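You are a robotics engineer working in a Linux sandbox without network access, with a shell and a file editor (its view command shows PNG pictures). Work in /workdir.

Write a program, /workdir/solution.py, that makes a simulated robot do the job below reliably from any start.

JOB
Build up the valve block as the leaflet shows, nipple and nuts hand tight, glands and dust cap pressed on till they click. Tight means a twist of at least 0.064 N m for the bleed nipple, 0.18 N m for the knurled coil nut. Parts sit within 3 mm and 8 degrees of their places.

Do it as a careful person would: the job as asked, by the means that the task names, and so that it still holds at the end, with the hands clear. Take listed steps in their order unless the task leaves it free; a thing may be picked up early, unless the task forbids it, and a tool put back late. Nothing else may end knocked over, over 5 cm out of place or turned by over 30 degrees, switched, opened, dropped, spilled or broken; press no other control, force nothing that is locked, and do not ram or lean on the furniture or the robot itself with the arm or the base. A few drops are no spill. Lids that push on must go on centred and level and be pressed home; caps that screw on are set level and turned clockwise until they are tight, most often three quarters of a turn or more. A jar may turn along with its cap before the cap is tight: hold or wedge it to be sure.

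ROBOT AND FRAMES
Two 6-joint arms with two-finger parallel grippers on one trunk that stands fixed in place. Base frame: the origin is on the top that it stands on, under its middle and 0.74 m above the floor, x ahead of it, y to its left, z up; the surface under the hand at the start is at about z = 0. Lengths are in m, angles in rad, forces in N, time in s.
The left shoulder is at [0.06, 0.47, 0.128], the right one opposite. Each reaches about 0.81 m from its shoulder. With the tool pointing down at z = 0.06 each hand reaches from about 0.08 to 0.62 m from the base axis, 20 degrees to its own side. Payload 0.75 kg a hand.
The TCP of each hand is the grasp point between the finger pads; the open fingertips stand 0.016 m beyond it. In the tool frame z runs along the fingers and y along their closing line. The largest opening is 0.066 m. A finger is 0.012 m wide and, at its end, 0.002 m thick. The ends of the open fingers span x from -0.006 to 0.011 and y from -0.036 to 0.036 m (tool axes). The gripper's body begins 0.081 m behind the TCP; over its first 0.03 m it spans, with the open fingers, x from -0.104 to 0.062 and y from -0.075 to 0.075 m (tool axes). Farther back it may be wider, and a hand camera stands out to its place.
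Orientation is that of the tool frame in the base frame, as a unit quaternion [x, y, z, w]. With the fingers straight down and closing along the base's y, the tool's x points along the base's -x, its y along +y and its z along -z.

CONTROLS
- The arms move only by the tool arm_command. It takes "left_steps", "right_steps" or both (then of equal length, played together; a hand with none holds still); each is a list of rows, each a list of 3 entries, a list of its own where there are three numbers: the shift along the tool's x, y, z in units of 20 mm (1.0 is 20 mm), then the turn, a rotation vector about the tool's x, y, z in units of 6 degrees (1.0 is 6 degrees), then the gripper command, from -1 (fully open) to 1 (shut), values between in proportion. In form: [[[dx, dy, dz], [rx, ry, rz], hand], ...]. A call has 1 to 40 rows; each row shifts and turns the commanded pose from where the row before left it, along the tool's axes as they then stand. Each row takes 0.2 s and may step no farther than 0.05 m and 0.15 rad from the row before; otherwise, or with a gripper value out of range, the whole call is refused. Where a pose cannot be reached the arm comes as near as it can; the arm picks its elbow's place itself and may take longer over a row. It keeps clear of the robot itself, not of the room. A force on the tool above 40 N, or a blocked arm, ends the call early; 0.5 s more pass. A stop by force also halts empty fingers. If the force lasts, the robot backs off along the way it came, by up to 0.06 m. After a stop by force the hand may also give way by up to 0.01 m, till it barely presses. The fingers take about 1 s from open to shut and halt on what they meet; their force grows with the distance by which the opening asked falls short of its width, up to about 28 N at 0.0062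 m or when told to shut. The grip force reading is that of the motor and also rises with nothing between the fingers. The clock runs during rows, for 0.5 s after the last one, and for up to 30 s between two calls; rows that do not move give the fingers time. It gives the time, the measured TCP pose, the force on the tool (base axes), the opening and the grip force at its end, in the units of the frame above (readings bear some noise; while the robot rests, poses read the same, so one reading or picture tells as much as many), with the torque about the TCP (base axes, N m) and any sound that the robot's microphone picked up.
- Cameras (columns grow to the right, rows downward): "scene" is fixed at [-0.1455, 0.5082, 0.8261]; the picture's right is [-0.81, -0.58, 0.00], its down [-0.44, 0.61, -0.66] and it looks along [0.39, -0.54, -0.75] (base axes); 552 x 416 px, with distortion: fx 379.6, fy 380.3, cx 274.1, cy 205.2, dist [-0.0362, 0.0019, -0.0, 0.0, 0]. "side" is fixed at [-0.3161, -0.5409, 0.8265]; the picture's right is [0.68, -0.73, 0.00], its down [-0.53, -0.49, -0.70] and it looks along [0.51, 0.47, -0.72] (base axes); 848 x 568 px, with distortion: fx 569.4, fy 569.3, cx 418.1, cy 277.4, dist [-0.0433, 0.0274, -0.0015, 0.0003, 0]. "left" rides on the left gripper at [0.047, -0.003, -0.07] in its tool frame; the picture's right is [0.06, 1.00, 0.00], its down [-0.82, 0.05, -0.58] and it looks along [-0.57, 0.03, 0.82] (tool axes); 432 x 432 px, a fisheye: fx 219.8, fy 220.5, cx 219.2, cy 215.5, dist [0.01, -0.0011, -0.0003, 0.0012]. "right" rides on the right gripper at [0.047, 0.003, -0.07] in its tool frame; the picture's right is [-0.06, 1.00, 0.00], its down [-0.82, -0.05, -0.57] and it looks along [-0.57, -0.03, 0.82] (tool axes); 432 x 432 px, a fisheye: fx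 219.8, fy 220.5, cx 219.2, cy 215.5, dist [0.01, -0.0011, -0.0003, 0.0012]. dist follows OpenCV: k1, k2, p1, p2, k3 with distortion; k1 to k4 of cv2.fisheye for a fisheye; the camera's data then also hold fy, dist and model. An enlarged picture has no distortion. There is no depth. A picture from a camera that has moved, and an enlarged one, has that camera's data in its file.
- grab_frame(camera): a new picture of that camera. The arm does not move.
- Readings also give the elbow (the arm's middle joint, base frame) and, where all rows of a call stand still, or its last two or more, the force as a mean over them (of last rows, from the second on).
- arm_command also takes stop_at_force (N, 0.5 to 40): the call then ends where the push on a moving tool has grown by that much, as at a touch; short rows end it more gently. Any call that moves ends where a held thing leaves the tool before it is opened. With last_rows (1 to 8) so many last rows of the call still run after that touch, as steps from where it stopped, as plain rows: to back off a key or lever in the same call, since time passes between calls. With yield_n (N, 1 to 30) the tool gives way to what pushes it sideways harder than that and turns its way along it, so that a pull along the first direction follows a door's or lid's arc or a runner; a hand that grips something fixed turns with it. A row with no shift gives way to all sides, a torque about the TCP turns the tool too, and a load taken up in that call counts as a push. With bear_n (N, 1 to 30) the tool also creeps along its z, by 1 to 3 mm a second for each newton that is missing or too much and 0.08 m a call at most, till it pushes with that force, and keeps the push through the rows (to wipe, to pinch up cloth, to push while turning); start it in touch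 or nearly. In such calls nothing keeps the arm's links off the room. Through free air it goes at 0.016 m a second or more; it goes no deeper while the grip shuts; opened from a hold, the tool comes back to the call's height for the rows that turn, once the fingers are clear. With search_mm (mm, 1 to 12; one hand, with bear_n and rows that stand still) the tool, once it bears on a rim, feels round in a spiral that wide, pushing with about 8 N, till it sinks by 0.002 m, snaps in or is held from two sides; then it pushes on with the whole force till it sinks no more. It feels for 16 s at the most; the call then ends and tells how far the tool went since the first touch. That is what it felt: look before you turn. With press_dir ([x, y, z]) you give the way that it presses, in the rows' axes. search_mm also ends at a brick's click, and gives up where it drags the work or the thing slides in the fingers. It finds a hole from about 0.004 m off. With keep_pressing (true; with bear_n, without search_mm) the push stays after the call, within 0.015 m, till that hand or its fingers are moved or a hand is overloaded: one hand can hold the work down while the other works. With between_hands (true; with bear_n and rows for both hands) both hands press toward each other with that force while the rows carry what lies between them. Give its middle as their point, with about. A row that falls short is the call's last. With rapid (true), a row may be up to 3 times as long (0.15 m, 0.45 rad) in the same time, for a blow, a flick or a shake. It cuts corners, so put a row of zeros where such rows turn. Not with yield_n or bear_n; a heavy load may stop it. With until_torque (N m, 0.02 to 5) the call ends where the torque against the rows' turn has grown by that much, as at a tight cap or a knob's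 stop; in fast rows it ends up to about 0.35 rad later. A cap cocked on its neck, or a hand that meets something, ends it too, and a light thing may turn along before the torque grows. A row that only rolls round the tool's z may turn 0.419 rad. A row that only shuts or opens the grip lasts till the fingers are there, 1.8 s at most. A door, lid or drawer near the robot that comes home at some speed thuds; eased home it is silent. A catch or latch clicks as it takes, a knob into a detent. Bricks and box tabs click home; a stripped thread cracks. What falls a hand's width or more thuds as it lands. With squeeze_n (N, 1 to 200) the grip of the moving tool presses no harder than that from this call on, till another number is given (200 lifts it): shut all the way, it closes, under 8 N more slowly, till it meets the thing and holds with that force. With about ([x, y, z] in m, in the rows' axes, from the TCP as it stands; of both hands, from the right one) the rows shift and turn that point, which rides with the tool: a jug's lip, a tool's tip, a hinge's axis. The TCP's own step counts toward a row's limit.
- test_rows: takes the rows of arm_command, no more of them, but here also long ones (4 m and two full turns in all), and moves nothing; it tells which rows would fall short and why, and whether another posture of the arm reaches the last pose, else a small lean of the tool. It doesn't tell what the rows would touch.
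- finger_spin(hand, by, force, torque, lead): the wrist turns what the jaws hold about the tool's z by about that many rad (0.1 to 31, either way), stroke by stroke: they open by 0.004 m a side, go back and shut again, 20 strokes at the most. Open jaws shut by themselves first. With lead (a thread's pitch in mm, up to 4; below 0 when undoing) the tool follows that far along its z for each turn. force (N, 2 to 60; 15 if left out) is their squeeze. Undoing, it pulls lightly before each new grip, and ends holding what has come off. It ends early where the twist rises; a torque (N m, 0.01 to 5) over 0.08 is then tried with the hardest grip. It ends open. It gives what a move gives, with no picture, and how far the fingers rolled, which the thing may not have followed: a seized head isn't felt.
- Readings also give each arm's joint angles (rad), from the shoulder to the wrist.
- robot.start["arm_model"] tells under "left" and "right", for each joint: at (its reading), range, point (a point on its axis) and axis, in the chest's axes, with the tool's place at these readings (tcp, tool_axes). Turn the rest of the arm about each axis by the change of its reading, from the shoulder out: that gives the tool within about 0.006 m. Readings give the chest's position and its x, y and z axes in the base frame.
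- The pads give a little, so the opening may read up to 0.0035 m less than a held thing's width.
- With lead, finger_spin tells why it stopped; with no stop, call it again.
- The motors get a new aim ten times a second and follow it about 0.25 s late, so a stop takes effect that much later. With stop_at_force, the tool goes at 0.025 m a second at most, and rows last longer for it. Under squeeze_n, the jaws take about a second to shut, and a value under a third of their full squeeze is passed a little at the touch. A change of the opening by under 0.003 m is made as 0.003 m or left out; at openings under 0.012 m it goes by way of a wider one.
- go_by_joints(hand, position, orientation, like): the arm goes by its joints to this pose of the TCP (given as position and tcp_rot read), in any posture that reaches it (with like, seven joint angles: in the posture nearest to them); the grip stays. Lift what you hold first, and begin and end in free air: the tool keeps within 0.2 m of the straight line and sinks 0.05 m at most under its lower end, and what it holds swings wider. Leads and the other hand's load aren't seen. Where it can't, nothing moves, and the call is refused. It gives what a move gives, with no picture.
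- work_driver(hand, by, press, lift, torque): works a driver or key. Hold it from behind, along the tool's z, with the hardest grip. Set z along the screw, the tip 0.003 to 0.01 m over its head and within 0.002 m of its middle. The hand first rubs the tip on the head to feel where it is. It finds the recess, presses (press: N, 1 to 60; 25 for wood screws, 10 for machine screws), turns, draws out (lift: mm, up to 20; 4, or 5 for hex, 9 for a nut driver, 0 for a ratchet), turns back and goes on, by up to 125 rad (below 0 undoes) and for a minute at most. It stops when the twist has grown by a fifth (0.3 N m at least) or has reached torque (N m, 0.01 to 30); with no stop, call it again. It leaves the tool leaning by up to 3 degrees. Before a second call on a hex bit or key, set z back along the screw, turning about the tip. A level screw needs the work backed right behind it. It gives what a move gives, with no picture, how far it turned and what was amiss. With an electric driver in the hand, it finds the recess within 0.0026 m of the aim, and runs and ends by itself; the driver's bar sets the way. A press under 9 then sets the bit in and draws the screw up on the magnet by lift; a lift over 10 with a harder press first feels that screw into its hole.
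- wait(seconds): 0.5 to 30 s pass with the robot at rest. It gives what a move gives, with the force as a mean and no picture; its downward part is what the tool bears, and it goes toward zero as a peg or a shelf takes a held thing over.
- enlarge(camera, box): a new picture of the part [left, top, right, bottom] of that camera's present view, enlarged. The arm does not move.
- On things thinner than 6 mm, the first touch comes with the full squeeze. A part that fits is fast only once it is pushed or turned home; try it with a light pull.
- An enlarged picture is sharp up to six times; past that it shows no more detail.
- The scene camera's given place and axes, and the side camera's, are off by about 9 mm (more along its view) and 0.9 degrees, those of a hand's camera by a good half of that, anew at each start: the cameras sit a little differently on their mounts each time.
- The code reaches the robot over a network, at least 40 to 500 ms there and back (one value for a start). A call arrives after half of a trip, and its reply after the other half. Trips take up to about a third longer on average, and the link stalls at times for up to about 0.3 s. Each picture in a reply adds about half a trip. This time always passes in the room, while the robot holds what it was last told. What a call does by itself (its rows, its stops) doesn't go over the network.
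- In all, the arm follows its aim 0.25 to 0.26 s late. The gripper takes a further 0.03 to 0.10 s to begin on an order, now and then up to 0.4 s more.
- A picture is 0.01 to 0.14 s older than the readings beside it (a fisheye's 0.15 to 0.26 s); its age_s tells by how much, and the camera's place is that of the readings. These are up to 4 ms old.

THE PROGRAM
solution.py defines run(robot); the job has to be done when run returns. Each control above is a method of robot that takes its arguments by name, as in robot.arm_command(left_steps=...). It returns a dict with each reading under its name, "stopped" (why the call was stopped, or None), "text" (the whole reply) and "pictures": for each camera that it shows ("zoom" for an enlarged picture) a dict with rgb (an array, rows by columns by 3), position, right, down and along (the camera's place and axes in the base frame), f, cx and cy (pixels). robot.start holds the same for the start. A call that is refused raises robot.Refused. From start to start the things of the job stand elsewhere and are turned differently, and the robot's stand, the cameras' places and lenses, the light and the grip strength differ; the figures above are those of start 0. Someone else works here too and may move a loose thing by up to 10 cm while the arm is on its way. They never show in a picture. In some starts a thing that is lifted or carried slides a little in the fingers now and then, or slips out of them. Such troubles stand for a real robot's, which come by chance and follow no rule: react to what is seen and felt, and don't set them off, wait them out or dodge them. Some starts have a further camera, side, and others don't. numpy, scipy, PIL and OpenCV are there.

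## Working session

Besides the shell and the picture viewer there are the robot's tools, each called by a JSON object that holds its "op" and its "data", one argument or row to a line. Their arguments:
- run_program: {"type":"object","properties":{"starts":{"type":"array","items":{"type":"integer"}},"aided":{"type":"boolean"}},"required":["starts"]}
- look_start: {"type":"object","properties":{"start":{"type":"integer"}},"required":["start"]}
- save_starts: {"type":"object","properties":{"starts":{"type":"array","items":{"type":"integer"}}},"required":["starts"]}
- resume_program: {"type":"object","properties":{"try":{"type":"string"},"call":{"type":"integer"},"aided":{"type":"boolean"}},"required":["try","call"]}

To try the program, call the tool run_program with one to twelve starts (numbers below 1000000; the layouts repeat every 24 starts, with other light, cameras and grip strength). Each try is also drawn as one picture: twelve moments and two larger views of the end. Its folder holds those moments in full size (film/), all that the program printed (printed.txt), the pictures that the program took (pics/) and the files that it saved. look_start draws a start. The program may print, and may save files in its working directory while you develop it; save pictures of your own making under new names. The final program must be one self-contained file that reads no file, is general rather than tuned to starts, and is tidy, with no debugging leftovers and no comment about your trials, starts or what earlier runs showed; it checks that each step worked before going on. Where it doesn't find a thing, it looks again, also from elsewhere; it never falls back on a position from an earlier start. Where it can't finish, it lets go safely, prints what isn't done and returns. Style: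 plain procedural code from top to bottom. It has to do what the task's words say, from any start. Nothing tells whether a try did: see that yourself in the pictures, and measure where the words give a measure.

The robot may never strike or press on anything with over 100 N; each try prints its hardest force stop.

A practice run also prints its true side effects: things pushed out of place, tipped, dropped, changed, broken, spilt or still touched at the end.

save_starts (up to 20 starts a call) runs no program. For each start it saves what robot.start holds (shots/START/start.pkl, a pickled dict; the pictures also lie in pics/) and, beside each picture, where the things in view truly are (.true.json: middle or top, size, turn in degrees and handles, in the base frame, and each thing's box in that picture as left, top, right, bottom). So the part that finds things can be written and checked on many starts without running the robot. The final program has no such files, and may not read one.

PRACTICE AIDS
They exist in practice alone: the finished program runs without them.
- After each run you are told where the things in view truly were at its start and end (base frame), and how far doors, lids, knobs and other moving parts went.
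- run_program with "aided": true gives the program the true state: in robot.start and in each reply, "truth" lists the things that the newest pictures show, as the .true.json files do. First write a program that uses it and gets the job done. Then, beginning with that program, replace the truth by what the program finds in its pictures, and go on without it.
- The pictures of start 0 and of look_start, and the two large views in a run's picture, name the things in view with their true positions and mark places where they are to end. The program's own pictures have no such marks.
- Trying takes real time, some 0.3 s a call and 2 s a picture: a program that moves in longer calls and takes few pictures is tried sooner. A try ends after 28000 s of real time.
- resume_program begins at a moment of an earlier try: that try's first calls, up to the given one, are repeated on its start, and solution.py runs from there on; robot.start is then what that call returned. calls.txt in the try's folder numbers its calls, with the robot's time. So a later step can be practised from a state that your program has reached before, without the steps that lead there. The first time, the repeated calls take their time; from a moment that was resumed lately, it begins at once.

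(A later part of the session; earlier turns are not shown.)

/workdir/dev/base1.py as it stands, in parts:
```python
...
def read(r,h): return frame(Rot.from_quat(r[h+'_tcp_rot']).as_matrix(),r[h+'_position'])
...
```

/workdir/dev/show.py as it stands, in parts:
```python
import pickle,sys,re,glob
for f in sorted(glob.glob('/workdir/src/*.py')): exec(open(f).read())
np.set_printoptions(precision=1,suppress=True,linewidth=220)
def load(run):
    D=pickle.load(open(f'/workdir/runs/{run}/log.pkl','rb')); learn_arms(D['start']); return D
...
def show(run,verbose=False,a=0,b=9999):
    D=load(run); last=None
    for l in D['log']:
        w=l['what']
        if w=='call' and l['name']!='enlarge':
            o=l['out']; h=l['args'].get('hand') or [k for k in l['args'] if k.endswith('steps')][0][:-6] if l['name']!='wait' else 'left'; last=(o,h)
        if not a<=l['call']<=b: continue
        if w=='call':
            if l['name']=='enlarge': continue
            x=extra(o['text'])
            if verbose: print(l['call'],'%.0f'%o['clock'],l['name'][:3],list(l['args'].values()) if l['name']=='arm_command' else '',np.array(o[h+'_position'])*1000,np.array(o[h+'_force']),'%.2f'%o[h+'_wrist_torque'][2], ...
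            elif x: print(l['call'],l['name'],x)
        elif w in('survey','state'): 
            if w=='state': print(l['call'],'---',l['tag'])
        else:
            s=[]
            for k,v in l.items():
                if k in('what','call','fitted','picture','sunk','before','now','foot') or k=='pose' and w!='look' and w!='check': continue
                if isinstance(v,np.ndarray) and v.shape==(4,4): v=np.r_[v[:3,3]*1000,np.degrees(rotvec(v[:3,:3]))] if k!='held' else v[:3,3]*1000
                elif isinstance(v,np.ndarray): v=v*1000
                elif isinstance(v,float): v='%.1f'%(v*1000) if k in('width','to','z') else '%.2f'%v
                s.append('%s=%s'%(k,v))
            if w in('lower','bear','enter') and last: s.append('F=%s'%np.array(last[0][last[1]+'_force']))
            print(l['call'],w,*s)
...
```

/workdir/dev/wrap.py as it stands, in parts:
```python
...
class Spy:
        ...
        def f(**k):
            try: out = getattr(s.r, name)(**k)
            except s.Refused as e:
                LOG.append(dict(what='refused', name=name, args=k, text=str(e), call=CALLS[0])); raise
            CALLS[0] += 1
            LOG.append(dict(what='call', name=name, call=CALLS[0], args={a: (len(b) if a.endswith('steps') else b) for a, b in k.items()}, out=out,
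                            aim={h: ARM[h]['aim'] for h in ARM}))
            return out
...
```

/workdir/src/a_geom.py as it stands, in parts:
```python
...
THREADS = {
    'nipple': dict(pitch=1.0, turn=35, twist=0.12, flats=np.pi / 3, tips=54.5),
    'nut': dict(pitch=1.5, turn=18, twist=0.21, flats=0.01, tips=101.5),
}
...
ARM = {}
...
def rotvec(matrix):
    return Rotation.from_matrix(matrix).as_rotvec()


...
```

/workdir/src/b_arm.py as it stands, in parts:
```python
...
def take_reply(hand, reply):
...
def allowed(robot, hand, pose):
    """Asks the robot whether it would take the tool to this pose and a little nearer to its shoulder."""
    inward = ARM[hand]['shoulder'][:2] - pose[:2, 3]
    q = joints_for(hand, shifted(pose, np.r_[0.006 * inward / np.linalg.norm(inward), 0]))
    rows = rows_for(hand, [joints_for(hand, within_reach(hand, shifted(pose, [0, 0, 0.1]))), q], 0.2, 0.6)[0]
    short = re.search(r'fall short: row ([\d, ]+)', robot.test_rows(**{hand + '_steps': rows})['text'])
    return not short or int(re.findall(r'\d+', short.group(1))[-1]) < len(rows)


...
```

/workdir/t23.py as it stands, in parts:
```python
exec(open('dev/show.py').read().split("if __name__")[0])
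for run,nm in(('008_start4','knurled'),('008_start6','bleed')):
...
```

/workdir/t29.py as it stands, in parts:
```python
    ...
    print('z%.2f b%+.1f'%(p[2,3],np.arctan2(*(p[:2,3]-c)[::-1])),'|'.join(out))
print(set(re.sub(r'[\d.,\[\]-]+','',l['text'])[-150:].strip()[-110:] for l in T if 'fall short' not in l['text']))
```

```bash
sleep 45; for n in 0 3 7 12 10 11; do grep -E "start|arc|LIMIT|trouble|Error|lean -?0.(25|38)" /tmp/f$n.txt | tr '\n' ';' | cut -c1-500; echo; done
```

```text
start 0 sim 1437 real 84 views 20;     arc -2.6 2.6;   coil right 3.15 lean 0.38 take -18 put -21;     arc -2.6 2.6;     arc -2.6 2.6;     arc -2.6 2.6;

start 3 sim 1464 real 84 views 20;     arc -2.6 2.6;   coil left 1.97 lean -0.25 take -53 put -30;     arc -2.6 2.6;     arc -2.0 2.6;     arc -1.1 2.6;

start 7 sim 1425 real 83 views 20;     arc -2.6 2.6;     arc -2.6 2.6;     arc -2.6 2.6;     arc -2.6 2.6;

start 12 sim 1455 real 83 views 20;     arc -2.6 2.6;     arc -1.6 2.6;     arc -1.1 2.6;     arc -2.6 2.6;

start 10 sim 1449 real 84 views 20;     arc -2.6 2.6;     arc -2.6 2.6;     arc -2.6 2.6;     arc -2.6 2.6;

start 11 sim 1466 real 84 views 20;     arc -2.6 2.6;   coil right 2.28 lean 0.25 take -73 put -31;     arc -2.6 2.6;     arc -2.6 2.6;     arc -2.6 2.6;
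```

{"op": "run_program", "data": {
  "starts": [0,3,7,10],
  "aided": true
}}

```text
start 0: the program ran to its end; ended at 1429 s after 7850 calls; force stops 0; side effects: none; picture: runs/013_start0/film.png
truly, at the start (base frame, m): piston middle [0.083, 0.174, 0.025], turned -103.0 degrees; piston middle [0.069, 0.245, 0.025], turned -79.0 degrees; valve plunger middle [0.283, 0.318, 0.035], turned -111.0 degrees; coil seal middle [0.295, -0.215, 0.033], turned -83.0 degrees; solenoid coil middle [0.255, -0.061, 0.02], turned -88.0 degrees; valve plunger middle [0.269, 0.281, 0.035], turned -111.0 degrees; coil seal middle [0.302, -0.27, 0.033], turned -83.0 degrees; solenoid coil middle [0.199, -0.264, 0.02], turned -93.0 degrees; valve plunger middle [0.254, 0.243, 0.035], turned -111.0 degrees; coil seal middle [0.308, -0.326, 0.033], turned -83.0 degrees; solenoid coil middle [0.14, -0.347, 0.02], turned -58.0 degrees; piston gland middle [0.115, 0.108, 0.009], turned -82.0 degrees; piston gland middle [0.141, 0.284, 0.009], turned -67.0 degrees; bleed nipple middle [0.24, 0.206, 0.037], turned -111.0 degrees; dust cap middle [0.076, 0.287, 0.008], turned -119.0 degrees; knurled coil nut middle [0.128, -0.256, 0.011], turned -117.0 degrees
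truly, at the end (base frame, m): piston middle [0.15, 0.041, 0.043], turned -88.0 degrees; piston middle [0.15, -0.013, 0.043], turned -33.0 degrees; valve plunger middle [0.2, -0.073, 0.089], turned -93.0 degrees; coil seal middle [0.18, 0.042, 0.063], turned 13.0 degrees; solenoid coil middle [0.255, -0.061, 0.02], turned -88.0 degrees; valve plunger middle [0.2, -0.015, 0.089], turned -144.0 degrees; coil seal middle [0.302, -0.27, 0.033], turned -83.0 degrees; solenoid coil middle [0.199, -0.264, 0.02], turned -93.0 degrees; valve plunger middle [0.2, 0.043, 0.089], turned -128.0 degrees; coil seal middle [0.2, 0.043, 0.073], turned -23.0 degrees; solenoid coil middle [0.14, -0.347, 0.02], turned -58.0 degrees; piston gland middle [0.15, -0.013, 0.052], turned -66.0 degrees; piston gland middle [0.15, 0.041, 0.052], turned -142.0 degrees; bleed nipple middle [0.15, -0.071, 0.057], turned 180.0 degrees; dust cap middle [0.15, -0.071, 0.07], turned -102.0 degrees; knurled coil nut middle [0.128, -0.256, 0.011], turned -117.0 degrees
16 parts
7700 seal (-0.058, 0.025) trouble: it is out of reach
7 parts
7757 seal (-0.058, 0.025) trouble: stopped in row 2 (right hand): the held thing left the tool; the commanded pose is now the measured one
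6 parts
7821 seal (-0.058, 0.025) trouble: stopped in row 5 (right hand): the held thing left the tool; the commanded pose is now the measured one
5 parts
Traceback (most recent call last):
  File "solution.py", line 1415, in run
    for place in KINDS[kind]['places']: assemble(robot,kind,place)
                                        ~~~~~~~~^^^^^^^^^^^^^^^^^^
  File "solution.py", line 1406, in assemble
    raise Trouble('gave up')
<run_path>.Trouble: gave up

start 3: the program ran to its end; ended at 1610 s after 3442 calls; force stops 0; side effects: none; picture: runs/013_start3/film.png
truly, at the start (base frame, m): piston middle [0.197, -0.099, 0.025], turned 68.0 degrees; piston middle [0.265, -0.308, 0.025], turned 54.0 degrees; valve plunger middle [0.044, -0.271, 0.035], turned 107.0 degrees; coil seal middle [0.066, 0.217, 0.033], turned 127.0 degrees; solenoid coil middle [0.196, 0.091, 0.02], turned 63.0 degrees; valve plunger middle [0.032, -0.233, 0.035], turned 107.0 degrees; coil seal middle [0.032, 0.261, 0.033], turned 127.0 degrees; solenoid coil middle [0.272, 0.077, 0.02], turned 94.0 degrees; valve plunger middle [0.02, -0.194, 0.035], turned 107.0 degrees; coil seal middle [-0.002, 0.305, 0.033], turned 127.0 degrees; solenoid coil middle [0.169, 0.251, 0.02], turned 67.0 degrees; piston gland middle [0.264, -0.209, 0.009], turned 104.0 degrees; piston gland middle [0.155, -0.248, 0.009], turned 52.0 degrees; bleed nipple middle [0.009, -0.156, 0.037], turned 107.0 degrees; dust cap middle [0.252, -0.361, 0.008], turned 129.0 degrees; knurled coil nut middle [0.137, 0.164, 0.011], turned 79.0 degrees
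truly, at the end (base frame, m): piston middle [0.15, -0.037, 0.043], turned 99.0 degrees; piston middle [0.15, -0.091, 0.043], turned 84.0 degrees; valve plunger middle [0.1, 0.023, 0.089], turned 102.0 degrees; coil seal middle [0.1, -0.094, 0.053], turned 150.0 degrees; solenoid coil middle [0.095, 0.022, 0.075], turned 91.0 degrees; valve plunger middle [0.1, -0.035, 0.089], turned 93.0 degrees; coil seal middle [0.1, -0.035, 0.053], turned 158.0 degrees; solenoid coil middle [0.095, -0.035, 0.075], turned 93.0 degrees; valve plunger middle [0.1, -0.093, 0.089], turned 94.0 degrees; coil seal middle [0.1, 0.022, 0.053], turned 149.0 degrees; solenoid coil middle [0.096, -0.093, 0.075], turned 91.0 degrees; piston gland middle [0.15, -0.037, 0.052], turned 121.0 degrees; piston gland middle [0.15, -0.091, 0.052], turned 53.0 degrees; bleed nipple middle [0.15, 0.021, 0.057], turned 60.0 degrees; dust cap middle [0.15, 0.021, 0.07], turned 174.0 degrees; knurled coil nut middle [0.161, 0.143, 0.011], turned 30.0 degrees
16 parts
3078 seal (-0.058, 0.025) trouble: it is out of reach
7 parts
3309 nut (-0.058, 0.025) trouble: stopped in row 9 (left hand): the held thing left the tool; the commanded pose is now the measured one
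0 parts
0 parts
3363 nut (-0.058, 0.025) trouble: it is out of reach
0 parts
0 parts
3415 nut (-0.058, 0.025) trouble: it is out of reach
0 parts
Traceback (most recent call last):
  File "solution.py", line 1415, in run
    for place in KINDS[kind]['places']: assemble(robot,kind,place)
                                        ~~~~~~~~^^^^^^^^^^^^^^^^^^
  File "solution.py", line 1406, in assemble
    raise Trouble('gave up')
<run_path>.Trouble: gave up

start 7: the program ran to its end; ended at 852 s after 428 calls; force stops 0; side effects: vb plunger1 is still touched; picture: runs/013_start7/film.png
truly, at the start (base frame, m): piston middle [0.308, -0.08, 0.025], turned 104.0 degrees; piston middle [0.225, -0.109, 0.025], turned 114.0 degrees; valve plunger middle [0.066, -0.267, 0.035], turned 88.0 degrees; coil seal middle [0.04, 0.123, 0.033], turned 106.0 degrees; solenoid coil middle [0.29, 0.063, 0.02], turned 112.0 degrees; valve plunger middle [0.068, -0.227, 0.035], turned 88.0 degrees; coil seal middle [0.024, 0.177, 0.033], turned 106.0 degrees; solenoid coil middle [0.214, 0.16, 0.02], turned 53.0 degrees; valve plunger middle [0.069, -0.187, 0.035], turned 88.0 degrees; coil seal middle [0.009, 0.231, 0.033], turned 106.0 degrees; solenoid coil middle [0.168, 0.361, 0.02], turned 64.0 degrees; piston gland middle [0.166, -0.178, 0.009], turned 115.0 degrees; piston gland middle [0.173, -0.251, 0.009], turned 77.0 degrees; bleed nipple middle [0.07, -0.147, 0.037], turned 88.0 degrees; dust cap middle [0.144, -0.324, 0.008], turned 55.0 degrees; knurled coil nut middle [0.361, 0.194, 0.011], turned 95.0 degrees
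truly, at the end (base frame, m): piston middle [0.2, -0.041, 0.043], turned 104.0 degrees; piston middle [0.2, 0.013, 0.043], turned -156.0 degrees; valve plunger middle [0.15, 0.071, 0.116], turned 69.0 degrees; coil seal middle [0.04, 0.123, 0.033], turned 106.0 degrees; solenoid coil middle [0.29, 0.063, 0.02], turned 112.0 degrees; valve plunger middle [0.15, 0.015, 0.089], turned 87.0 degrees; coil seal middle [0.024, 0.177, 0.033], turned 106.0 degrees; solenoid coil middle [0.214, 0.16, 0.02], turned 53.0 degrees; valve plunger middle [0.15, -0.043, 0.089], turned 87.0 degrees; coil seal middle [0.009, 0.231, 0.033], turned 106.0 degrees; solenoid coil middle [0.168, 0.361, 0.02], turned 64.0 degrees; piston gland middle [0.2, 0.013, 0.052], turned 130.0 degrees; piston gland middle [0.2, -0.041, 0.052], turned 52.0 degrees; bleed nipple middle [0.2, 0.071, 0.057], turned 60.0 degrees; dust cap middle [0.2, 0.071, 0.07], turned 72.0 degrees; knurled coil nut middle [0.361, 0.194, 0.011], turned 95.0 degrees
16 parts
gland (-0.002, -0.025) not fast
^^^^^^^^^^^^^^^^^
  File "solution.py", line 1393, in assemble
    fetch(robot,kind,place)
    ~~~~~^^^^^^^^^^^^^^^^^^
  File "solution.py", line 1263, in fetch
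    put_in(robot, how, place, take(robot, how))
    ~~~~~~^^^^^^^^^^^^^^^^^^^^^^^^^^^^^^^^^^^^^
  File "solution.py", line 1246, in put_in
    entered = enter(robot, hand, kind, held, goal)
  File "solution.py", line 1177, in enter
    level = levels[-1]
            ~~~~~~^^^^
IndexError: index -1 is out of bounds for axis 0 with size 0

start 10: the program ran to its end; ended at 888 s after 430 calls; force stops 0; side effects: none; picture: runs/013_start10/film.png
truly, at the start (base frame, m): piston middle [0.105, 0.088, 0.025], turned -104.0 degrees; piston middle [0.017, 0.161, 0.025], turned -86.0 degrees; valve plunger middle [0.247, 0.283, 0.035], turned -103.0 degrees; coil seal middle [0.382, -0.219, 0.033], turned -123.0 degrees; solenoid coil middle [0.249, -0.099, 0.02], turned -94.0 degrees; valve plunger middle [0.238, 0.244, 0.035], turned -103.0 degrees; coil seal middle [0.352, -0.266, 0.033], turned -123.0 degrees; solenoid coil middle [0.192, -0.279, 0.02], turned -97.0 degrees; valve plunger middle [0.229, 0.205, 0.035], turned -103.0 degrees; coil seal middle [0.321, -0.313, 0.033], turned -123.0 degrees; solenoid coil middle [0.116, -0.231, 0.02], turned -75.0 degrees; piston gland middle [0.086, 0.189, 0.009], turned -73.0 degrees; piston gland middle [0.115, 0.273, 0.009], turned -87.0 degrees; bleed nipple middle [0.219, 0.166, 0.037], turned -103.0 degrees; dust cap middle [0.16, 0.205, 0.008], turned -97.0 degrees; knurled coil nut middle [0.048, -0.083, 0.011], turned -94.0 degrees
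truly, at the end (base frame, m): piston middle [0.15, -0.013, 0.043], turned -73.0 degrees; piston middle [0.15, 0.042, 0.043], turned -56.0 degrees; valve plunger middle [0.247, 0.283, 0.035], turned -103.0 degrees; coil seal middle [0.382, -0.219, 0.033], turned -123.0 degrees; solenoid coil middle [0.249, -0.099, 0.02], turned -94.0 degrees; valve plunger middle [0.238, 0.244, 0.035], turned -103.0 degrees; coil seal middle [0.352, -0.266, 0.033], turned -123.0 degrees; solenoid coil middle [0.192, -0.279, 0.02], turned -97.0 degrees; valve plunger middle [0.229, 0.205, 0.035], turned -103.0 degrees; coil seal middle [0.321, -0.313, 0.033], turned -123.0 degrees; solenoid coil middle [0.116, -0.231, 0.02], turned -75.0 degrees; piston gland middle [0.15, -0.013, 0.052], turned -43.0 degrees; piston gland middle [0.15, 0.041, 0.052], turned -103.0 degrees; bleed nipple middle [0.15, -0.071, 0.057], turned -180.0 degrees; dust cap middle [0.159, 0.209, 0.008], turned -87.0 degrees; knurled coil nut middle [0.048, -0.083, 0.011], turned -94.0 degrees
16 parts
322 cap (0.056, -0.025) trouble: the fingers missed it
11 parts
363 cap (0.056, -0.025) trouble: the fingers missed it
11 parts
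403 cap (0.056, -0.025) trouble: the fingers missed it
11 parts
Traceback (most recent call last):
  File "solution.py", line 1415, in run
    for place in KINDS[kind]['places']: assemble(robot,kind,place)
                                        ~~~~~~~~^^^^^^^^^^^^^^^^^^
  File "solution.py", line 1406, in assemble
    raise Trouble('gave up')
<run_path>.Trouble: gave up
```

```bash
cd /workdir && python3 - <<'E'
s=open('dev/show.py').read()
s=s.replace("        if w=='call' and l['name']!='enlarge':","        if w=='call' and l['name'] not in('enlarge','test_rows'):")
s=s.replace("            if l['name']=='enlarge': continue","            if l['name'] in('enlarge','test_rows'): continue")
s=s.replace("elif w in('survey','state'): ","elif w in('survey','state','shiver','found','after') or w=='twist' and not verbose: ")
s=s.replace("'before','now','foot')","'before','now','foot','mount','hand')").replace("in('width','to','z')","in('width','to','z','low')")
open('dev/show.py','w').write(s)
E
python3 dev/show.py 013_start10 v 305 325 | cut -c1-220; python3 - <<'E'
import sys; sys.path.insert(0,'/workdir')
from dev.show import *
D=load('013_start0')
import collections
c=collections.Counter(re.sub(r'[\d.,\[\]-]+','',l['out']['text'])[:110] for l in D['log'] if l['what']=='call' and l['name']=='test_rows'); print(c.most_common(5))
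T=[l for l in D['log'] if l['what']=='call' and l['name']=='test_rows' and 'short' in l['out']['text']]
for l in T[:3]+T[3000:3001]: print(l['call'],l['args'],l['out']['text'][:300])
E
```

```text
305 659 arm [1] [151.8 -67.1  73.3] [-0.6 -1.2 -2.3] 0.27 13.5 20 
305 twist turned=37.81 twist=0.27 z=57.0
306 660 arm [1] [151.5 -66.9  73.4] [-1.  -1.8 -1.9] 0.26 13.9 21 
306 twist turned=37.86 twist=0.26 z=57.1
307 661 arm [2] [151.6 -67.3  73.9] [-2.7 16.1 -8.7] 0.11 13.9 22 
308 663 arm [1] [151.6 -67.3  73.9] [-0.1  1.7 -0.2] 0.02 21.8 0 
309 665 arm [6] [152.8 -70.6 112.4] [-1.3  6.3 -4.1] 0.02 21.8 0 
310 668 arm [9] [175.3 -58.2 148.1] [  3.5 -18.5   3.5] -0.04 66.0 0 
311 --- nipple
314 674 arm [19] [145.  208.4 151.2] [ 1.  -5.   1.2] 0.00 26.7 0 
315 look kind=cap pose=[163.5 204.    0.    0.    0.  -97. ] share=0.89
317 plan kind=cap lean=0 take=2.88 put=3.14 cost=0.84
318 678 arm [9] [162.9 205.4  47.3] [ 1.1 -0.5  3.5] 0.02 26.7 0 
319 682 arm [13] [165.4 204.8  46.2] [ 1.1 -1.6 -1.3] -0.02 26.7 0 
320 685 arm [13] [160.2 209.9  41.6] [ 1.3 -1.4  0.5] -0.01 26.7 0 
321 687 arm [6] [159.7 211.3  20.8] [ 1.4 -1.3  3.1] -0.02 26.7 0 
321 down miss=[0.2 1.6 0.7]
321 down miss=[0.2 1.6 0.7]
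322 690 arm [1, 12] [159.  211.7  19.2] [-0.7 -0.1  7.1] -0.04 9.2 15 
322 trouble kind=cap why=the fingers missed it
322 --- trouble
323 692 arm [1] [159.2 211.7  19.2] [-0.8  0.6  0.8] -0.02 26.1 0 
324 694 arm [6] [160.  210.8  49.6] [-0.1  0.  -5.5] 0.02 26.1 0 
325 702 arm [37] [333.1 121.6 240.4] [-6.6  7.1 -4.1] -0.01 66.0 0 
[('every row is in reach', 7178), ('right hand would fall short: row   (row : the arm would meet the other arm; short by  m and  rad; no clear pos', 64), ('right hand would fall short: row    (row : the arm would meet the other arm; short by  m and  rad; no clear po', 41), ('right hand would fall short: row  (row : the arm would meet the other arm; short by  m and  rad; another postu', 24), ('right hand would fall short: row   (row : the arm would meet the other arm; short by  m and  rad; another post', 8)]
420 {'right_steps': 4} right hand would fall short: row 3, 4 (row 3: the arm would meet the other arm; short by 0.14 m and 0.244 rad; no clear posture reaches the last pose from here; it does with the tool turned by [0.0, -0.524, -0.017] rad about the base axes)
422 {'right_steps': 4} right hand would fall short: row 3, 4 (row 3: the arm would meet the other arm; short by 0.158 m and 0.07 rad; no clear posture reaches the last pose from here; it does with the tool turned by [0.0, -0.524, -0.017] rad about the base axes)
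424 {'right_steps': 6} right hand would fall short: row 4, 5, 6 (row 4: the arm would meet the other arm; short by 0.035 m and 0.209 rad; no clear posture reaches the last pose from here; it does with the tool turned by [0.0, -0.524, -0.017] rad about the base axes)
```

```bash
cd /workdir && python3 dev/show.py 013_start0 v 7735 7825 | grep -v "^7[0-9]* [0-9]* arm \[[0-9][0-9]\]" | cut -c1-200 | grep -A22 "look kind" | head -70; for r in 0 3 7; do python3 dev/show.py 013_start$r v | grep -A6 "grip kind=cap" | cut -c1-160; done
```

```text
7791 look kind=seal pose=[ 308.1 -329.4   29.9   -0.    -0.   -83.9] share=0.92
7793 plan kind=seal lean=0 take=5.24 put=0.00 cost=0.76
7794 1349 arm [8] [ 307.4 -326.4   60.2] [-0.2 -0.6  3.6] 0.01 39.8 0 
7795 1350 arm [4] [ 307.9 -327.1   46.7] [0.8 0.9 3.8] 0.05 39.8 0 
7795 down miss=[-0.6  0.2  0.9]
7795 down miss=[-0.6  0.2  0.9]
7796 1352 arm [1, 12] [ 307.6 -327.2   45.8] [1.7 0.8 5.3] 0.06 27.2 11 
7796 grip kind=seal width=27.2 held=[ 2.5  0.  15. ]
7797 1353 arm [6] [ 307.6 -326.9   76.7] [ 0.8 -0.9 -5.4] -0.04 27.2 11 
7799 held kind=seal share=0.36 change=[1.  0.6 0.4 0.1 0.8 0. ]
7800 block share=0.94 change=[-1.2  0.3  0.4  0.1  0.  -0.2]
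7803 aim tries=2 missing=[ 0.1 -0.2]
7804 enter gap=[0.3 2.  4.6] F=[0.  0.8 2.2]
7805 1372 arm [2] [200.2  42.6 117.2] [-1.9 -6.8 -0.8] -0.02 27.2 11 
7805 enter gap=[ 0.   0.4 -1.4] F=[-1.9 -6.8 -0.8]
7806 1373 arm [2] [200.4  42.9 116.9] [ -2.4 -12.2   1.5] 0.00 27.2 11 
7806 enter gap=[ 0.3  0.7 -1.7] F=[ -2.4 -12.2   1.5]
7807 1375 arm [5] [200.7  43.6 133.8] [ 0.4  0.7 -4.2] -0.01 27.2 11 
7808 1376 arm [2] [202.1  42.4 141.3] [ -4.  -12.7  -2.9] -0.02 27.2 11 
7809 held kind=seal share=0.40 change=[-0.1  0.   0.2 -0.1  0.  -0. ]
7810 block share=0.91 change=[-1.1  0.1  0.3  0.1  0.  -0.3]
7813 aim tries=1 missing=[-0.2 -0.2]
7814 enter gap=[0.6 0.9 0. ] F=[-1.9 -9.2 -2.3]
318 grip kind=cap width=9.7 held=[ 1.9 -0.  18.6]
319 587 arm [7] [ 86.5 285.5  49.5] [-0.7  1.  -3.8] -0.02 9.7 10 
320 594 arm [30] [155.2 -74.3 106.3] [ 0.5 -3.1  3.1] -0.01 9.7 10 
321 held kind=cap share=0.30 change=[ 0.8  0.2 -0.1  0.  -0.2  0. ]
322 block share=0.90 change=[-0.7  0.5  0.  -0.  -0.   0. ]
323 597 arm [13] [154.4 -74.9 103.5] [  1.7 -12.6   1.2] -0.01 13.3 13 
324 600 arm [13] [153.9 -73.2 101.5] [ 1.7 -8.5  0.4] -0.03 13.3 13 
307 grip kind=cap width=9.7 held=[ 1.7  0.  18.8]
308 548 arm [6] [ 251.  -360.3   50.2] [ 0.4 -0.8 -5.3] 0.04 9.7 12 
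309 554 arm [27] [151.3  22.1 109.2] [0.7 1.8 3.1] 0.01 9.7 11 
310 held kind=cap share=0.31 change=[ 1.2 -0.7  0.1  0.1  0.7  0. ]
311 block share=0.89 change=[-1.2 -0.2 -1.2 -0.   0.1 -0.2]
312 558 arm [13] [148.9  19.9 104.1] [-0.1  1.1 -0.8] 0.00 13.3 14 
313 561 arm [13] [147.8  20.3 105.3] [-0.4 -2.6 -1.6] 0.02 13.3 14 
308 grip kind=cap width=9.7 held=[ 1.6  0.  20.5]
309 594 arm [6] [ 145.9 -327.1   51.5] [ 0.7  0.3 -4.8] 0.00 9.6 11 
310 601 arm [31] [212.   69.2 107.4] [ -3.5 -12.2  -2. ] 0.03 9.6 12 
311 held kind=cap share=0.33 change=[ 0.7 -0.7 -0.3  0.  -0.6 -0. ]
312 block share=0.85 change=[ 0.   0.1  0.3 -0.1  0.2 -0. ]
313 605 arm [13] [209.7  70.7 104.6] [-0.5  0.1 -1.9] -0.01 13.3 14 
314 608 arm [13] [209.5  74.5 115. ] [0.8 5.3 2.3] -0.03 13.3 14 
```

```bash
cd /workdir && python3 dev/show.py 013_start7 v 400 430 | cut -c1-200
```

```text
400 788 arm [5] [156.    7.5 139.1] [ 0.5  2.1 -3.3] 0.00 21.8 0 
401 789 arm [3] [152.2 -14.9 148.9] [ 1.5 11.7  1.1] 0.01 66.0 0 
402 --- plunger
405 793 arm [12] [  67.7 -258.9  141.1] [0.9 4.6 1.9] 0.02 22.2 0 
406 look kind=plunger pose=[  71.2 -266.8   12.1   -0.     0.    86.3] share=0.78
408 plan kind=plunger lean=-0.12 take=1.57 put=1.31 cost=0.49
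409 797 arm [8] [  69.6 -275.9   79.6] [0.4 0.2 3.4] 0.06 22.2 0 
410 800 arm [13] [  69.9 -276.2   80.3] [-0.1  1.1 -1.6] -0.04 22.2 0 
411 803 arm [13] [  69.9 -273.6   80.1] [-0.2 -0.7  0.4] -0.04 22.2 0 
412 805 arm [6] [  70.  -274.7   58.5] [0.7 1.1 3.7] 0.02 22.2 0 
412 down miss=[-0.2 -1.6 -1.4]
412 down miss=[-0.2 -1.6 -1.4]
413 806 arm [1, 200] [  69.9 -274.3   57.7] [-0.3  0.2  4.2] -0.01 8.7 33 
413 grip kind=plunger width=8.7 held=[ 5.4 -0.1 48.2]
414 808 arm [6] [  68.9 -273.5   88. ] [-0.4  1.4 -4.8] -0.04 8.7 33 
415 814 arm [26] [157.9  68.8 157.7] [ 2.7 12.5  2. ] -0.01 8.7 34 
416 held kind=plunger share=0.52 change=[ 0.2 -0.   0.3 -0.2  0.2  0. ]
417 block share=0.86 change=[0.3 0.7 0.1 0.  0.  0.1]
418 819 arm [13] [157.1  68.2 151.9] [0.5 8.8 1.3] -0.04 8.7 33 
419 822 arm [13] [157.5  66.8 154.6] [ 0.9  4.2 -0.4] 0.00 8.7 32 
420 825 arm [13] [156.3  66.6 153.3] [ 0.   3.8 -0.3] 0.02 8.7 33 
421 829 arm [13] [156.   66.6 152.9] [ 1.2  6.1 -0.2] -0.01 8.7 33 
422 832 arm [13] [156.2  66.  151. ] [2.6 8.7 0.9] -0.01 8.7 33 
423 835 arm [13] [156.2  65.3 149.1] [ 1.4  3.8 -1.4] 0.01 8.7 33 
424 839 arm [13] [155.7  65.4 146. ] [1.5 8.4 1.7] 0.02 8.7 33 
425 842 arm [13] [156.6  64.8 143.8] [ 0.8  2.6 -1.5] 0.02 8.7 33 
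426 845 arm [13] [156.4  64.9 142.9] [ 1.9  2.6 -2.7] -0.01 8.7 33 
427 849 arm [13] [156.4  65.5 140.7] [ 3.1 13.8  2.5] -0.02 8.7 33 
428 852 arm [13] [156.2  64.4 138.5] [ 2.1 11.2  0.9] 0.02 8.7 33 
428 aim tries=8 missing=[-0.   0.7]
```

```bash
cd /workdir && cat > t30.py <<'E'
from dev.show import *
run=sys.argv[1]; a,b=map(int,sys.argv[2:4])
D=load(run); prev=None
for l in D['log']:
    if l['what']=='call' and l['name']=='arm_command':
        h=[k for k in l['args'] if k.endswith('steps')][0][:-6]
        if prev is not None and prev[0]==h and a<=prev[3]<=b:
            q=prev[1]; print(prev[3],prev[4],'q',q*1000,'lag',(q-l['aim'][h])*1000,'F',prev[2][:3])
        o=l['out']; take_reply(h,o); prev=(h,ARM[h]['q'].copy(),np.r_[o[h+'_force'],o[h+'_wrist_torque']],l['call'],l['args'][h+'_steps'])
E
python3 t30.py 013_start7 415 428; python3 t30.py 013_start0 7798 7816
```

```text
415 26 q [1389.   660.1  816.7    5.1 1575.7  161.2] lag [ 4.  29.6  4.9 -1.3  6.   4.6] F [ 2.7 12.5  2. ]
418 13 q [1386.3  645.5  862.4   15.8 1536.4  150.1] lag [ 0.  25.2 11.1 -0.1 -0.7 -3.6] F [0.5 8.8 1.3]
419 13 q [1385.7  635.7  870.6   14.1 1535.3  154.4] lag [-1.3 21.8 19.  -1.  -4.2 -0.9] F [ 0.9  4.2 -0.4]
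420 13 q [1385.9  635.   876.3   19.2 1531.3  155.2] lag [-0.  21.3 22.4 -0.6 -4.3 -0.7] F [ 0.   3.8 -0.3]
421 13 q [1386.5  633.8  879.7   19.3 1528.8  156.9] lag [ 0.2 20.9 20.   0.1 -3.4  0.2] F [ 1.2  6.1 -0.2]
422 13 q [1386.1  632.5  888.1   18.8 1523.7  156.8] lag [-0.6 20.7 25.1  1.3 -5.9 -1.6] F [2.6 8.7 0.9]
423 13 q [1385.9  631.7  895.9   18.8 1519.   156.7] lag [-0.4 21.2 24.5  1.2 -4.6 -1.6] F [ 1.4  3.8 -1.4]
424 13 q [1386.1  629.9  909.4   20.7 1506.4  158.9] lag [ -0.1  20.2  30.2   3.2 -10.4   0.6] F [1.5 8.4 1.7]
425 13 q [1386.4  627.7  920.5   15.3 1497.7  160.9] lag [  0.   19.9  27.8  -0.6 -10.    0.5] F [ 0.8  2.6 -1.5]
426 13 q [1386.4  624.7  929.    15.9 1489.2  160.8] lag [-0.2 19.  25.2 -0.6 -9.9 -1.6] F [ 1.9  2.6 -2.7]
427 13 q [1386.2  623.4  938.9   17.1 1476.7  162.1] lag [ -0.5  20.6  26.6  -0.1 -15.3  -0.3] F [ 3.1 13.8  2.5]
7798 23 q [1292.3  630.2  923.5   34.9 1560.4 1271.1] lag [ 1.2  8.2  6.2 -3.8  1.9  2.4] F [-0.6 -2.6  1.5]
7801 13 q [1296.1  604.6  991.6   25.7 1487.3 1281.2] lag [ 0.1 25.9 14.5  1.9 -5.4  1.9] F [ 3.1 12.1  1.6]
7802 13 q [1296.9  603.5  990.    17.4 1487.2 1281.4] lag [-0.1 27.1  8.5 -1.   1.5  0. ] F [-0.9 -1.5 -1.7]
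7803 13 q [1297.6  602.4  986.7   17.  1492.4 1283.2] lag [-0.3 27.2  6.9 -0.6  4.6  1.5] F [ 0.  -2.6 -2. ]
7804 11 q [1298.2  627.8  986.3   16.  1485.3 1284.9] lag [-0.4  1.4  9.8 -1.2 -3.9  1.5] F [0.  0.8 2.2]
7805 2 q [1298.1  639.3  985.9   15.7 1491.8 1284.8] lag [-0.5  7.1  9.3 -1.5  2.6  1.4] F [-1.9 -6.8 -0.8]
7806 2 q [1297.7  640.2  985.3   15.9 1490.5 1284.7] lag [-0.9  2.4  8.7 -1.3  1.4  1.3] F [ -2.4 -12.2   1.5]
7807 5 q [1297.   634.1  939.8   17.1 1535.1 1284.8] lag [ -1.6  33.2  24.8   1.  -10.9   2. ] F [ 0.4  0.7 -4.2]
7808 2 q [1286.9  635.4  912.7   35.3 1565.4 1267.3] lag [ 1.8  2.9 19.8 -5.  -6.2  0.7] F [ -4.  -12.7  -2.9]
7811 13 q [1291.9  606.5  977.2   25.9 1488.9 1272. ] lag [-2.9 24.7  5.6  0.1 -6.2 -5. ] F [2.  6.  0.5]
7812 13 q [1297.2  613.4  979.6   25.8 1506.6 1278.7] lag [ 1.5 29.1  4.8  0.1  6.7 -0.6] F [-1.2 -4.7 -3.6]
7813 13 q [1297.2  612.3  974.2   17.  1504.8 1278.7] lag [-0.3 27.  -0.  -0.3  6.8 -1.5] F [ 0.1 -1.6 -1.3]
7814 11 q [1297.   643.   975.9   16.3 1499.4 1278.6] lag [-0.4  8.6  7.1 -0.8 -0.7 -1.7] F [-1.9 -9.2 -2.3]
7815 2 q [1297.4  650.4  970.    15.9 1508.1 1278.7] lag [ 0.  10.4  1.2 -1.2  8.1 -1.6] F [-0.5 -3.3  1.8]
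7816 2 q [1297.2  652.7  970.5   15.7 1506.6 1278.7] lag [-0.2  7.   1.7 -1.4  6.5 -1.7] F [ 0.1 -2.3  2.3]
```

```bash
cd /workdir && python3 dev/show.py 013_start0 v 7815 7822 | cut -c1-200;  python3 dev/show.py 013_start0 v 7745 7758 | cut -c1-200; cat > dev/stat.py <<'E'
from show import *
def stat(run):
    D=pickle.load(open(f'/workdir/runs/{run}/log.pkl','rb')); line=''
    for l in D['log']:
        w=l['what']
        if w=='plan': print(line) if line else 0; line='%4d %-7s%s l%+.2f c%.1f '%(l['call'],l['kind'],l['hand'][0],l['lean'],l['cost'])
        elif w=='down': dn=l['miss']*1000
        elif w=='grip': line+='dn%.0f/%+.0f '%(np.hypot(*dn[:2]),dn[2])
        elif w=='held': c=l['change']; line+='| h%.2f(%.0f,%.0f,%.0f) '%(l['share'],c[0,3]*1000,c[2,3]*1000,np.degrees(rotvec(c[:3,:3]))[1])
        elif w=='aim': line+='a%d '%l['tries']
        elif w=='enter': g=l['gap']*1000; line+='e%.1f/%+.0f '%(np.hypot(*g[:2]),g[2])
        elif w=='lower': last=l
        elif w=='pull': line+='pull%+.1f '%((l['z']-l['low'])*1000)
        elif w=='twist': tw=l
        elif w=='trouble': line+='TROUBLE '+l['why'][:50]+' '
        elif w=='state' and l['tag'] in THREADS: line+='turned %.1f tw %.2f '%(tw['turned'],tw['twist'])
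        elif w=='call' and 'heard' in l['out']['text']: line+=re.search(r'heard: (.*)',l['out']['text']).group(1)+' '
    print(line)
if __name__=='__main__':
    for r in sys.argv[1:]: print(r); stat(r)
E
python3 dev/stat.py 013_start0 013_start3 013_start7 013_start10 | cut -c1-200
```

```text
7815 1389 arm [2] [200.4  42.5 116.1] [-0.5 -3.3  1.8] 0.02 27.2 11 
7815 enter gap=[ 0.3  0.3 -2.1] F=[-0.5 -3.3  1.8]
7816 1390 arm [2] [200.6  42.6 114.7] [ 0.1 -2.3  2.3] 0.03 27.2 11 
7816 enter gap=[ 0.5  0.4 -3.5] F=[ 0.1 -2.3  2.3]
7817 1391 arm [4] [200.8  42.4 103.1] [ 4.3 13.8  1.7] 0.01 27.2 11 
7817 lower to=87.2 gap=[ 0.6  0.3 87.1] F=[ 4.3 13.8  1.7]
7818 1393 arm [4] [200.7  41.4  92.4] [-1.5 -5.2 -1. ] 0.04 27.2 11 
7818 lower to=75.6 gap=[ 0.4 -0.8 76.4] F=[-1.5 -5.2 -1. ]
7819 1394 arm [5] [201.2  42.1  87.3] [ 0.2 -2.4  6.9] 0.05 27.2 10 
7819 lower to=64.1 gap=[ 0.9  0.  71.3] F=[ 0.2 -2.4  6.9]
7820 1396 arm [6] [201.   41.8  86. ] [-0.5 -0.3  4.9] -0.02 27.2 11 
7821 1398 arm [11] [202.   41.8 102.2] [1.1 2.5 1.2] 0.00 15.8 11 stopped in row 5 (right hand): the held thing left the tool; the commanded pose is now the measured one
7821 trouble kind=seal why=stopped in row 5 (right hand): the held thing left the tool; the commanded pose is now the measured one
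7821 --- trouble
7822 1399 arm [1] [201.7  41.9 102.2] [1.1 2.2 0.9] 0.02 40.0 0 
7745 1268 arm [13] [195.3  43.4 133.6] [ 3.3 12.   2.2] 0.02 27.0 10 
7746 1271 arm [13] [193.8  42.  134.5] [ 0.3 -1.  -2.4] -0.03 27.0 11 
7747 1274 arm [13] [194.4  42.1 136.2] [ 0.4  1.7 -1. ] 0.03 27.0 10 
7748 1277 arm [13] [194.6  43.2 136.9] [-0.6 -2.7 -2.6] -0.01 27.0 11 
7749 1280 arm [13] [194.6  43.1 139.9] [-1.9 -6.3 -3.2] -0.04 27.0 11 
7750 1284 arm [13] [194.7  43.8 141.9] [-0.6 -3.9 -3.9] 0.02 27.0 10 
7751 1287 arm [13] [194.7  44.  145.3] [1.1 3.5 0.9] 0.01 27.0 10 
7752 1290 arm [13] [194.9  45.2 151.1] [1.  3.4 1.3] 0.00 27.0 11 
7753 1293 arm [13] [195.2  45.1 155.3] [0.2 1.6 0. ] 0.00 27.0 11 
7754 1296 arm [13] [194.9  44.3 159.8] [-1.4 -4.9 -2.8] 0.01 27.0 11 
7754 aim tries=8 missing=[-0.9 -2.9]
7755 1301 arm [23] [196.1  49.3 127.8] [-0.9 -4.3  7.7] 0.09 27.2 11 
7755 enter gap=[1.8 6.7 9.4] F=[-0.9 -4.3  7.7]
7756 1302 arm [2] [196.3  50.  125.2] [ 0.  -2.9  8. ] 0.02 26.8 10 
7756 enter gap=[1.9 7.4 6.8] F=[ 0.  -2.9  8. ]
7757 1305 arm [2] [197.2  44.4 119.5] [-2.4 -6.5 -1.8] -0.03 11.2 11 stopped in row 2 (right hand): the held thing left the tool; the commanded pose is now the measured one
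7757 trouble kind=seal why=stopped in row 2 (right hand): the held thing left the tool; the commanded pose is now the measured one
7757 --- trouble
7758 1306 arm [1] [197.2  44.5 119.6] [-2.7 -9.3 -2.4] 0.00 40.1 0 
013_start0
  75 piston l l+0.00 c0.2 dn2/-0 | h0.75(-0,1,0) a8 e0.4/-1 e0.5/-5 
 106 piston l l+0.00 c0.4 dn2/-0 | h0.73(-0,1,0) a3 e0.3/+0 e0.4/-4 
 135 gland  l l+0.00 c0.5 dn1/-1 | h0.67(-0,1,-1) a3 e1.0/-2 e0.9/-6 snap 
 166 gland  l l+0.00 c1.2 dn1/-0 | h0.72(0,1,-0) a8 e1.3/-3 e0.8/-6 snap 
 200 nipple l l+0.00 c0.8 dn0/-1 | h0.50(0,0,0) a0 e0.6/+3 e0.6/+1 e0.4/-3 pull+0.0 turned 37.9 tw 0.25 
 313 cap    l l+0.00 c0.4 dn1/-1 | h0.30(1,-0,-0) a5 e1.4/-2 e0.7/-4 snap 
 344 plungerl l+0.00 c0.1 dn1/-1 | h0.64(-0,1,0) a0 e0.2/-3 e0.6/-4 
 368 plungerl l+0.00 c0.1 dn1/-1 | h0.63(-0,0,0) a5 e1.2/-5 
 396 plungerl l+0.12 c0.7 dn1/-1 | h0.54(0,0,0) a1 e1.1/-2 e0.2/-8 TROUBLE it is out of reach 
7733 seal   r l+0.00 c0.8 dn1/-0 | h0.46(-1,0,1) a8 e7.0/+9 e7.6/+7 TROUBLE stopped in row 2 (right hand): the held thing left 
7793 seal   r l+0.00 c0.8 dn1/+1 | h0.36(1,0,1) a2 e2.0/+5 e0.4/-1 e0.8/-2 | h0.40(-0,0,0) a1 e1.1/+0 e0.4/-2 e0.6/-4 TROUBLE stopped in row 5 (right hand): the held thing left 
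013_start3
  76 piston r l+0.00 c0.2 dn0/-0 | h0.72(0,1,0) a5 e0.2/-3 
 104 piston r l+0.00 c0.9 dn1/+1 | h0.78(0,1,0) a2 e0.2/-4 
 130 gland  r l+0.00 c0.5 dn1/-1 | h0.64(0,1,-0) a6 e0.1/-5 snap 
 160 gland  r l+0.00 c0.6 dn1/-0 | h0.61(-0,-1,2) a1 e0.2/-2 e0.2/-5 snap 
 189 nipple r l+0.00 c0.9 dn1/-1 | h0.58(-0,-0,-0) a2 e0.9/-0 e0.7/-1 e0.7/-1 pull+0.2 turned 37.9 tw 0.27 
 302 cap    r l+0.00 c0.4 dn1/-0 | h0.31(1,0,1) a2 e0.8/-2 e0.4/-4 snap 
 331 plungerr l+0.00 c0.0 dn0/+0 | h0.64(1,1,0) a4 e0.2/-4 
 361 plungerr l+0.00 c0.0 dn1/-1 | h0.61(1,0,0) a6 e0.3/-5 
 392 plungerr l+0.00 c0.0 dn1/-1 | h0.51(1,0,1) a8 e0.5/-1 e0.2/-4 TROUBLE it is out of reach 
3111 seal   l l-0.12 c1.2 dn1/-1 | h0.41(1,0,0) a8 e1.1/-1 e0.9/-2 e0.3/-4 
3147 seal   l l+0.00 c0.8 dn0/-1 | h0.31(1,0,-0) a7 e0.2/+1 e1.0/-2 e0.5/-3 
3185 seal   l l+0.00 c0.6 dn0/-1 | h0.37(1,0,-1) a1 e0.9/-1 e0.9/-1 e0.0/-5 
3214 coil   l l-0.25 c2.0 dn1/-0 | h0.63(0,2,0) a2 e1.1/+1 e0.6/-1 e0.6/-5 
3243 coil   l l-0.12 c1.6 dn0/+0 | h0.63(0,1,0) a0 e0.2/+2 e0.1/-1 e0.4/-5 
3272 coil   l l+0.12 c1.7 dn1/-1 | h0.60(0,1,-0) a3 e0.5/-1 e0.2/-5 
3302 nut    l l-0.12 c0.9 dn1/-1 TROUBLE stopped in row 9 (left hand): the held thing left  TROUBLE it is out of reach TROUBLE it is out of reach 
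013_start7
  76 piston r l+0.00 c0.2 dn1/+0 | h0.61(0,1,0) a3 e0.4/-3 e0.3/-5 
 103 piston r l+0.00 c0.5 dn1/+0 | h0.64(0,1,1) a1 e0.2/-3 e0.4/-3 
 128 gland  r l+0.00 c0.5 dn1/-1 | h0.51(-0,1,-1) a1 e0.2/-2 e0.1/-5 snap 
 156 gland  r l+0.00 c0.7 dn1/-1 | h0.48(0,1,-1) a2 e1.0/-2 e0.9/-4 snap 
 187 nipple r l+0.00 c0.8 dn1/-1 | h0.40(0,0,-0) a2 e0.6/-2 e0.7/-2 e0.7/-2 pull+0.0 turned 37.9 tw 0.22 
 305 cap    r l+0.00 c0.4 dn1/+1 | h0.33(1,-0,-1) a8 e2.4/-0 e1.2/-9 snap 
 343 plungerr l+0.00 c0.0 dn1/-1 | h0.61(-0,0,0) a5 e0.6/-3 e0.2/-5 
 374 plungerr l+0.00 c0.0 dn1/-0 | h0.63(-0,1,-0) a8 e2.1/-2 e2.2/-3 
 408 plungerr l-0.12 c0.5 dn2/-1 | h0.52(0,0,0) a8 
013_start10
  75 piston l l+0.00 c0.2 dn0/+0 | h0.82(-0,0,-0) a3 e0.7/-4 
 101 piston l l+0.00 c0.5 dn0/+1 | h0.75(0,1,-0) a3 e0.2/-1 e0.7/-5 
 127 gland  l l+0.00 c0.5 dn0/+0 | h0.62(1,1,-0) a8 e1.3/-1 e1.1/-1 e2.0/-6 snap 
 167 gland  l l+0.00 c0.7 dn1/-0 | h0.68(-1,1,-0) a3 e0.5/-3 e1.0/-5 snap 
 199 nipple l l+0.00 c0.9 dn1/-1 | h0.48(0,0,1) a3 e0.5/+2 e0.4/-3 e0.4/-3 pull+0.1 turned 37.9 tw 0.26 
 317 cap    l l+0.00 c0.8 TROUBLE the fingers missed it 
 357 cap    l l+0.00 c0.8 TROUBLE the fingers missed it 
 398 cap    l l+0.00 c0.8 TROUBLE the fingers missed it 
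```

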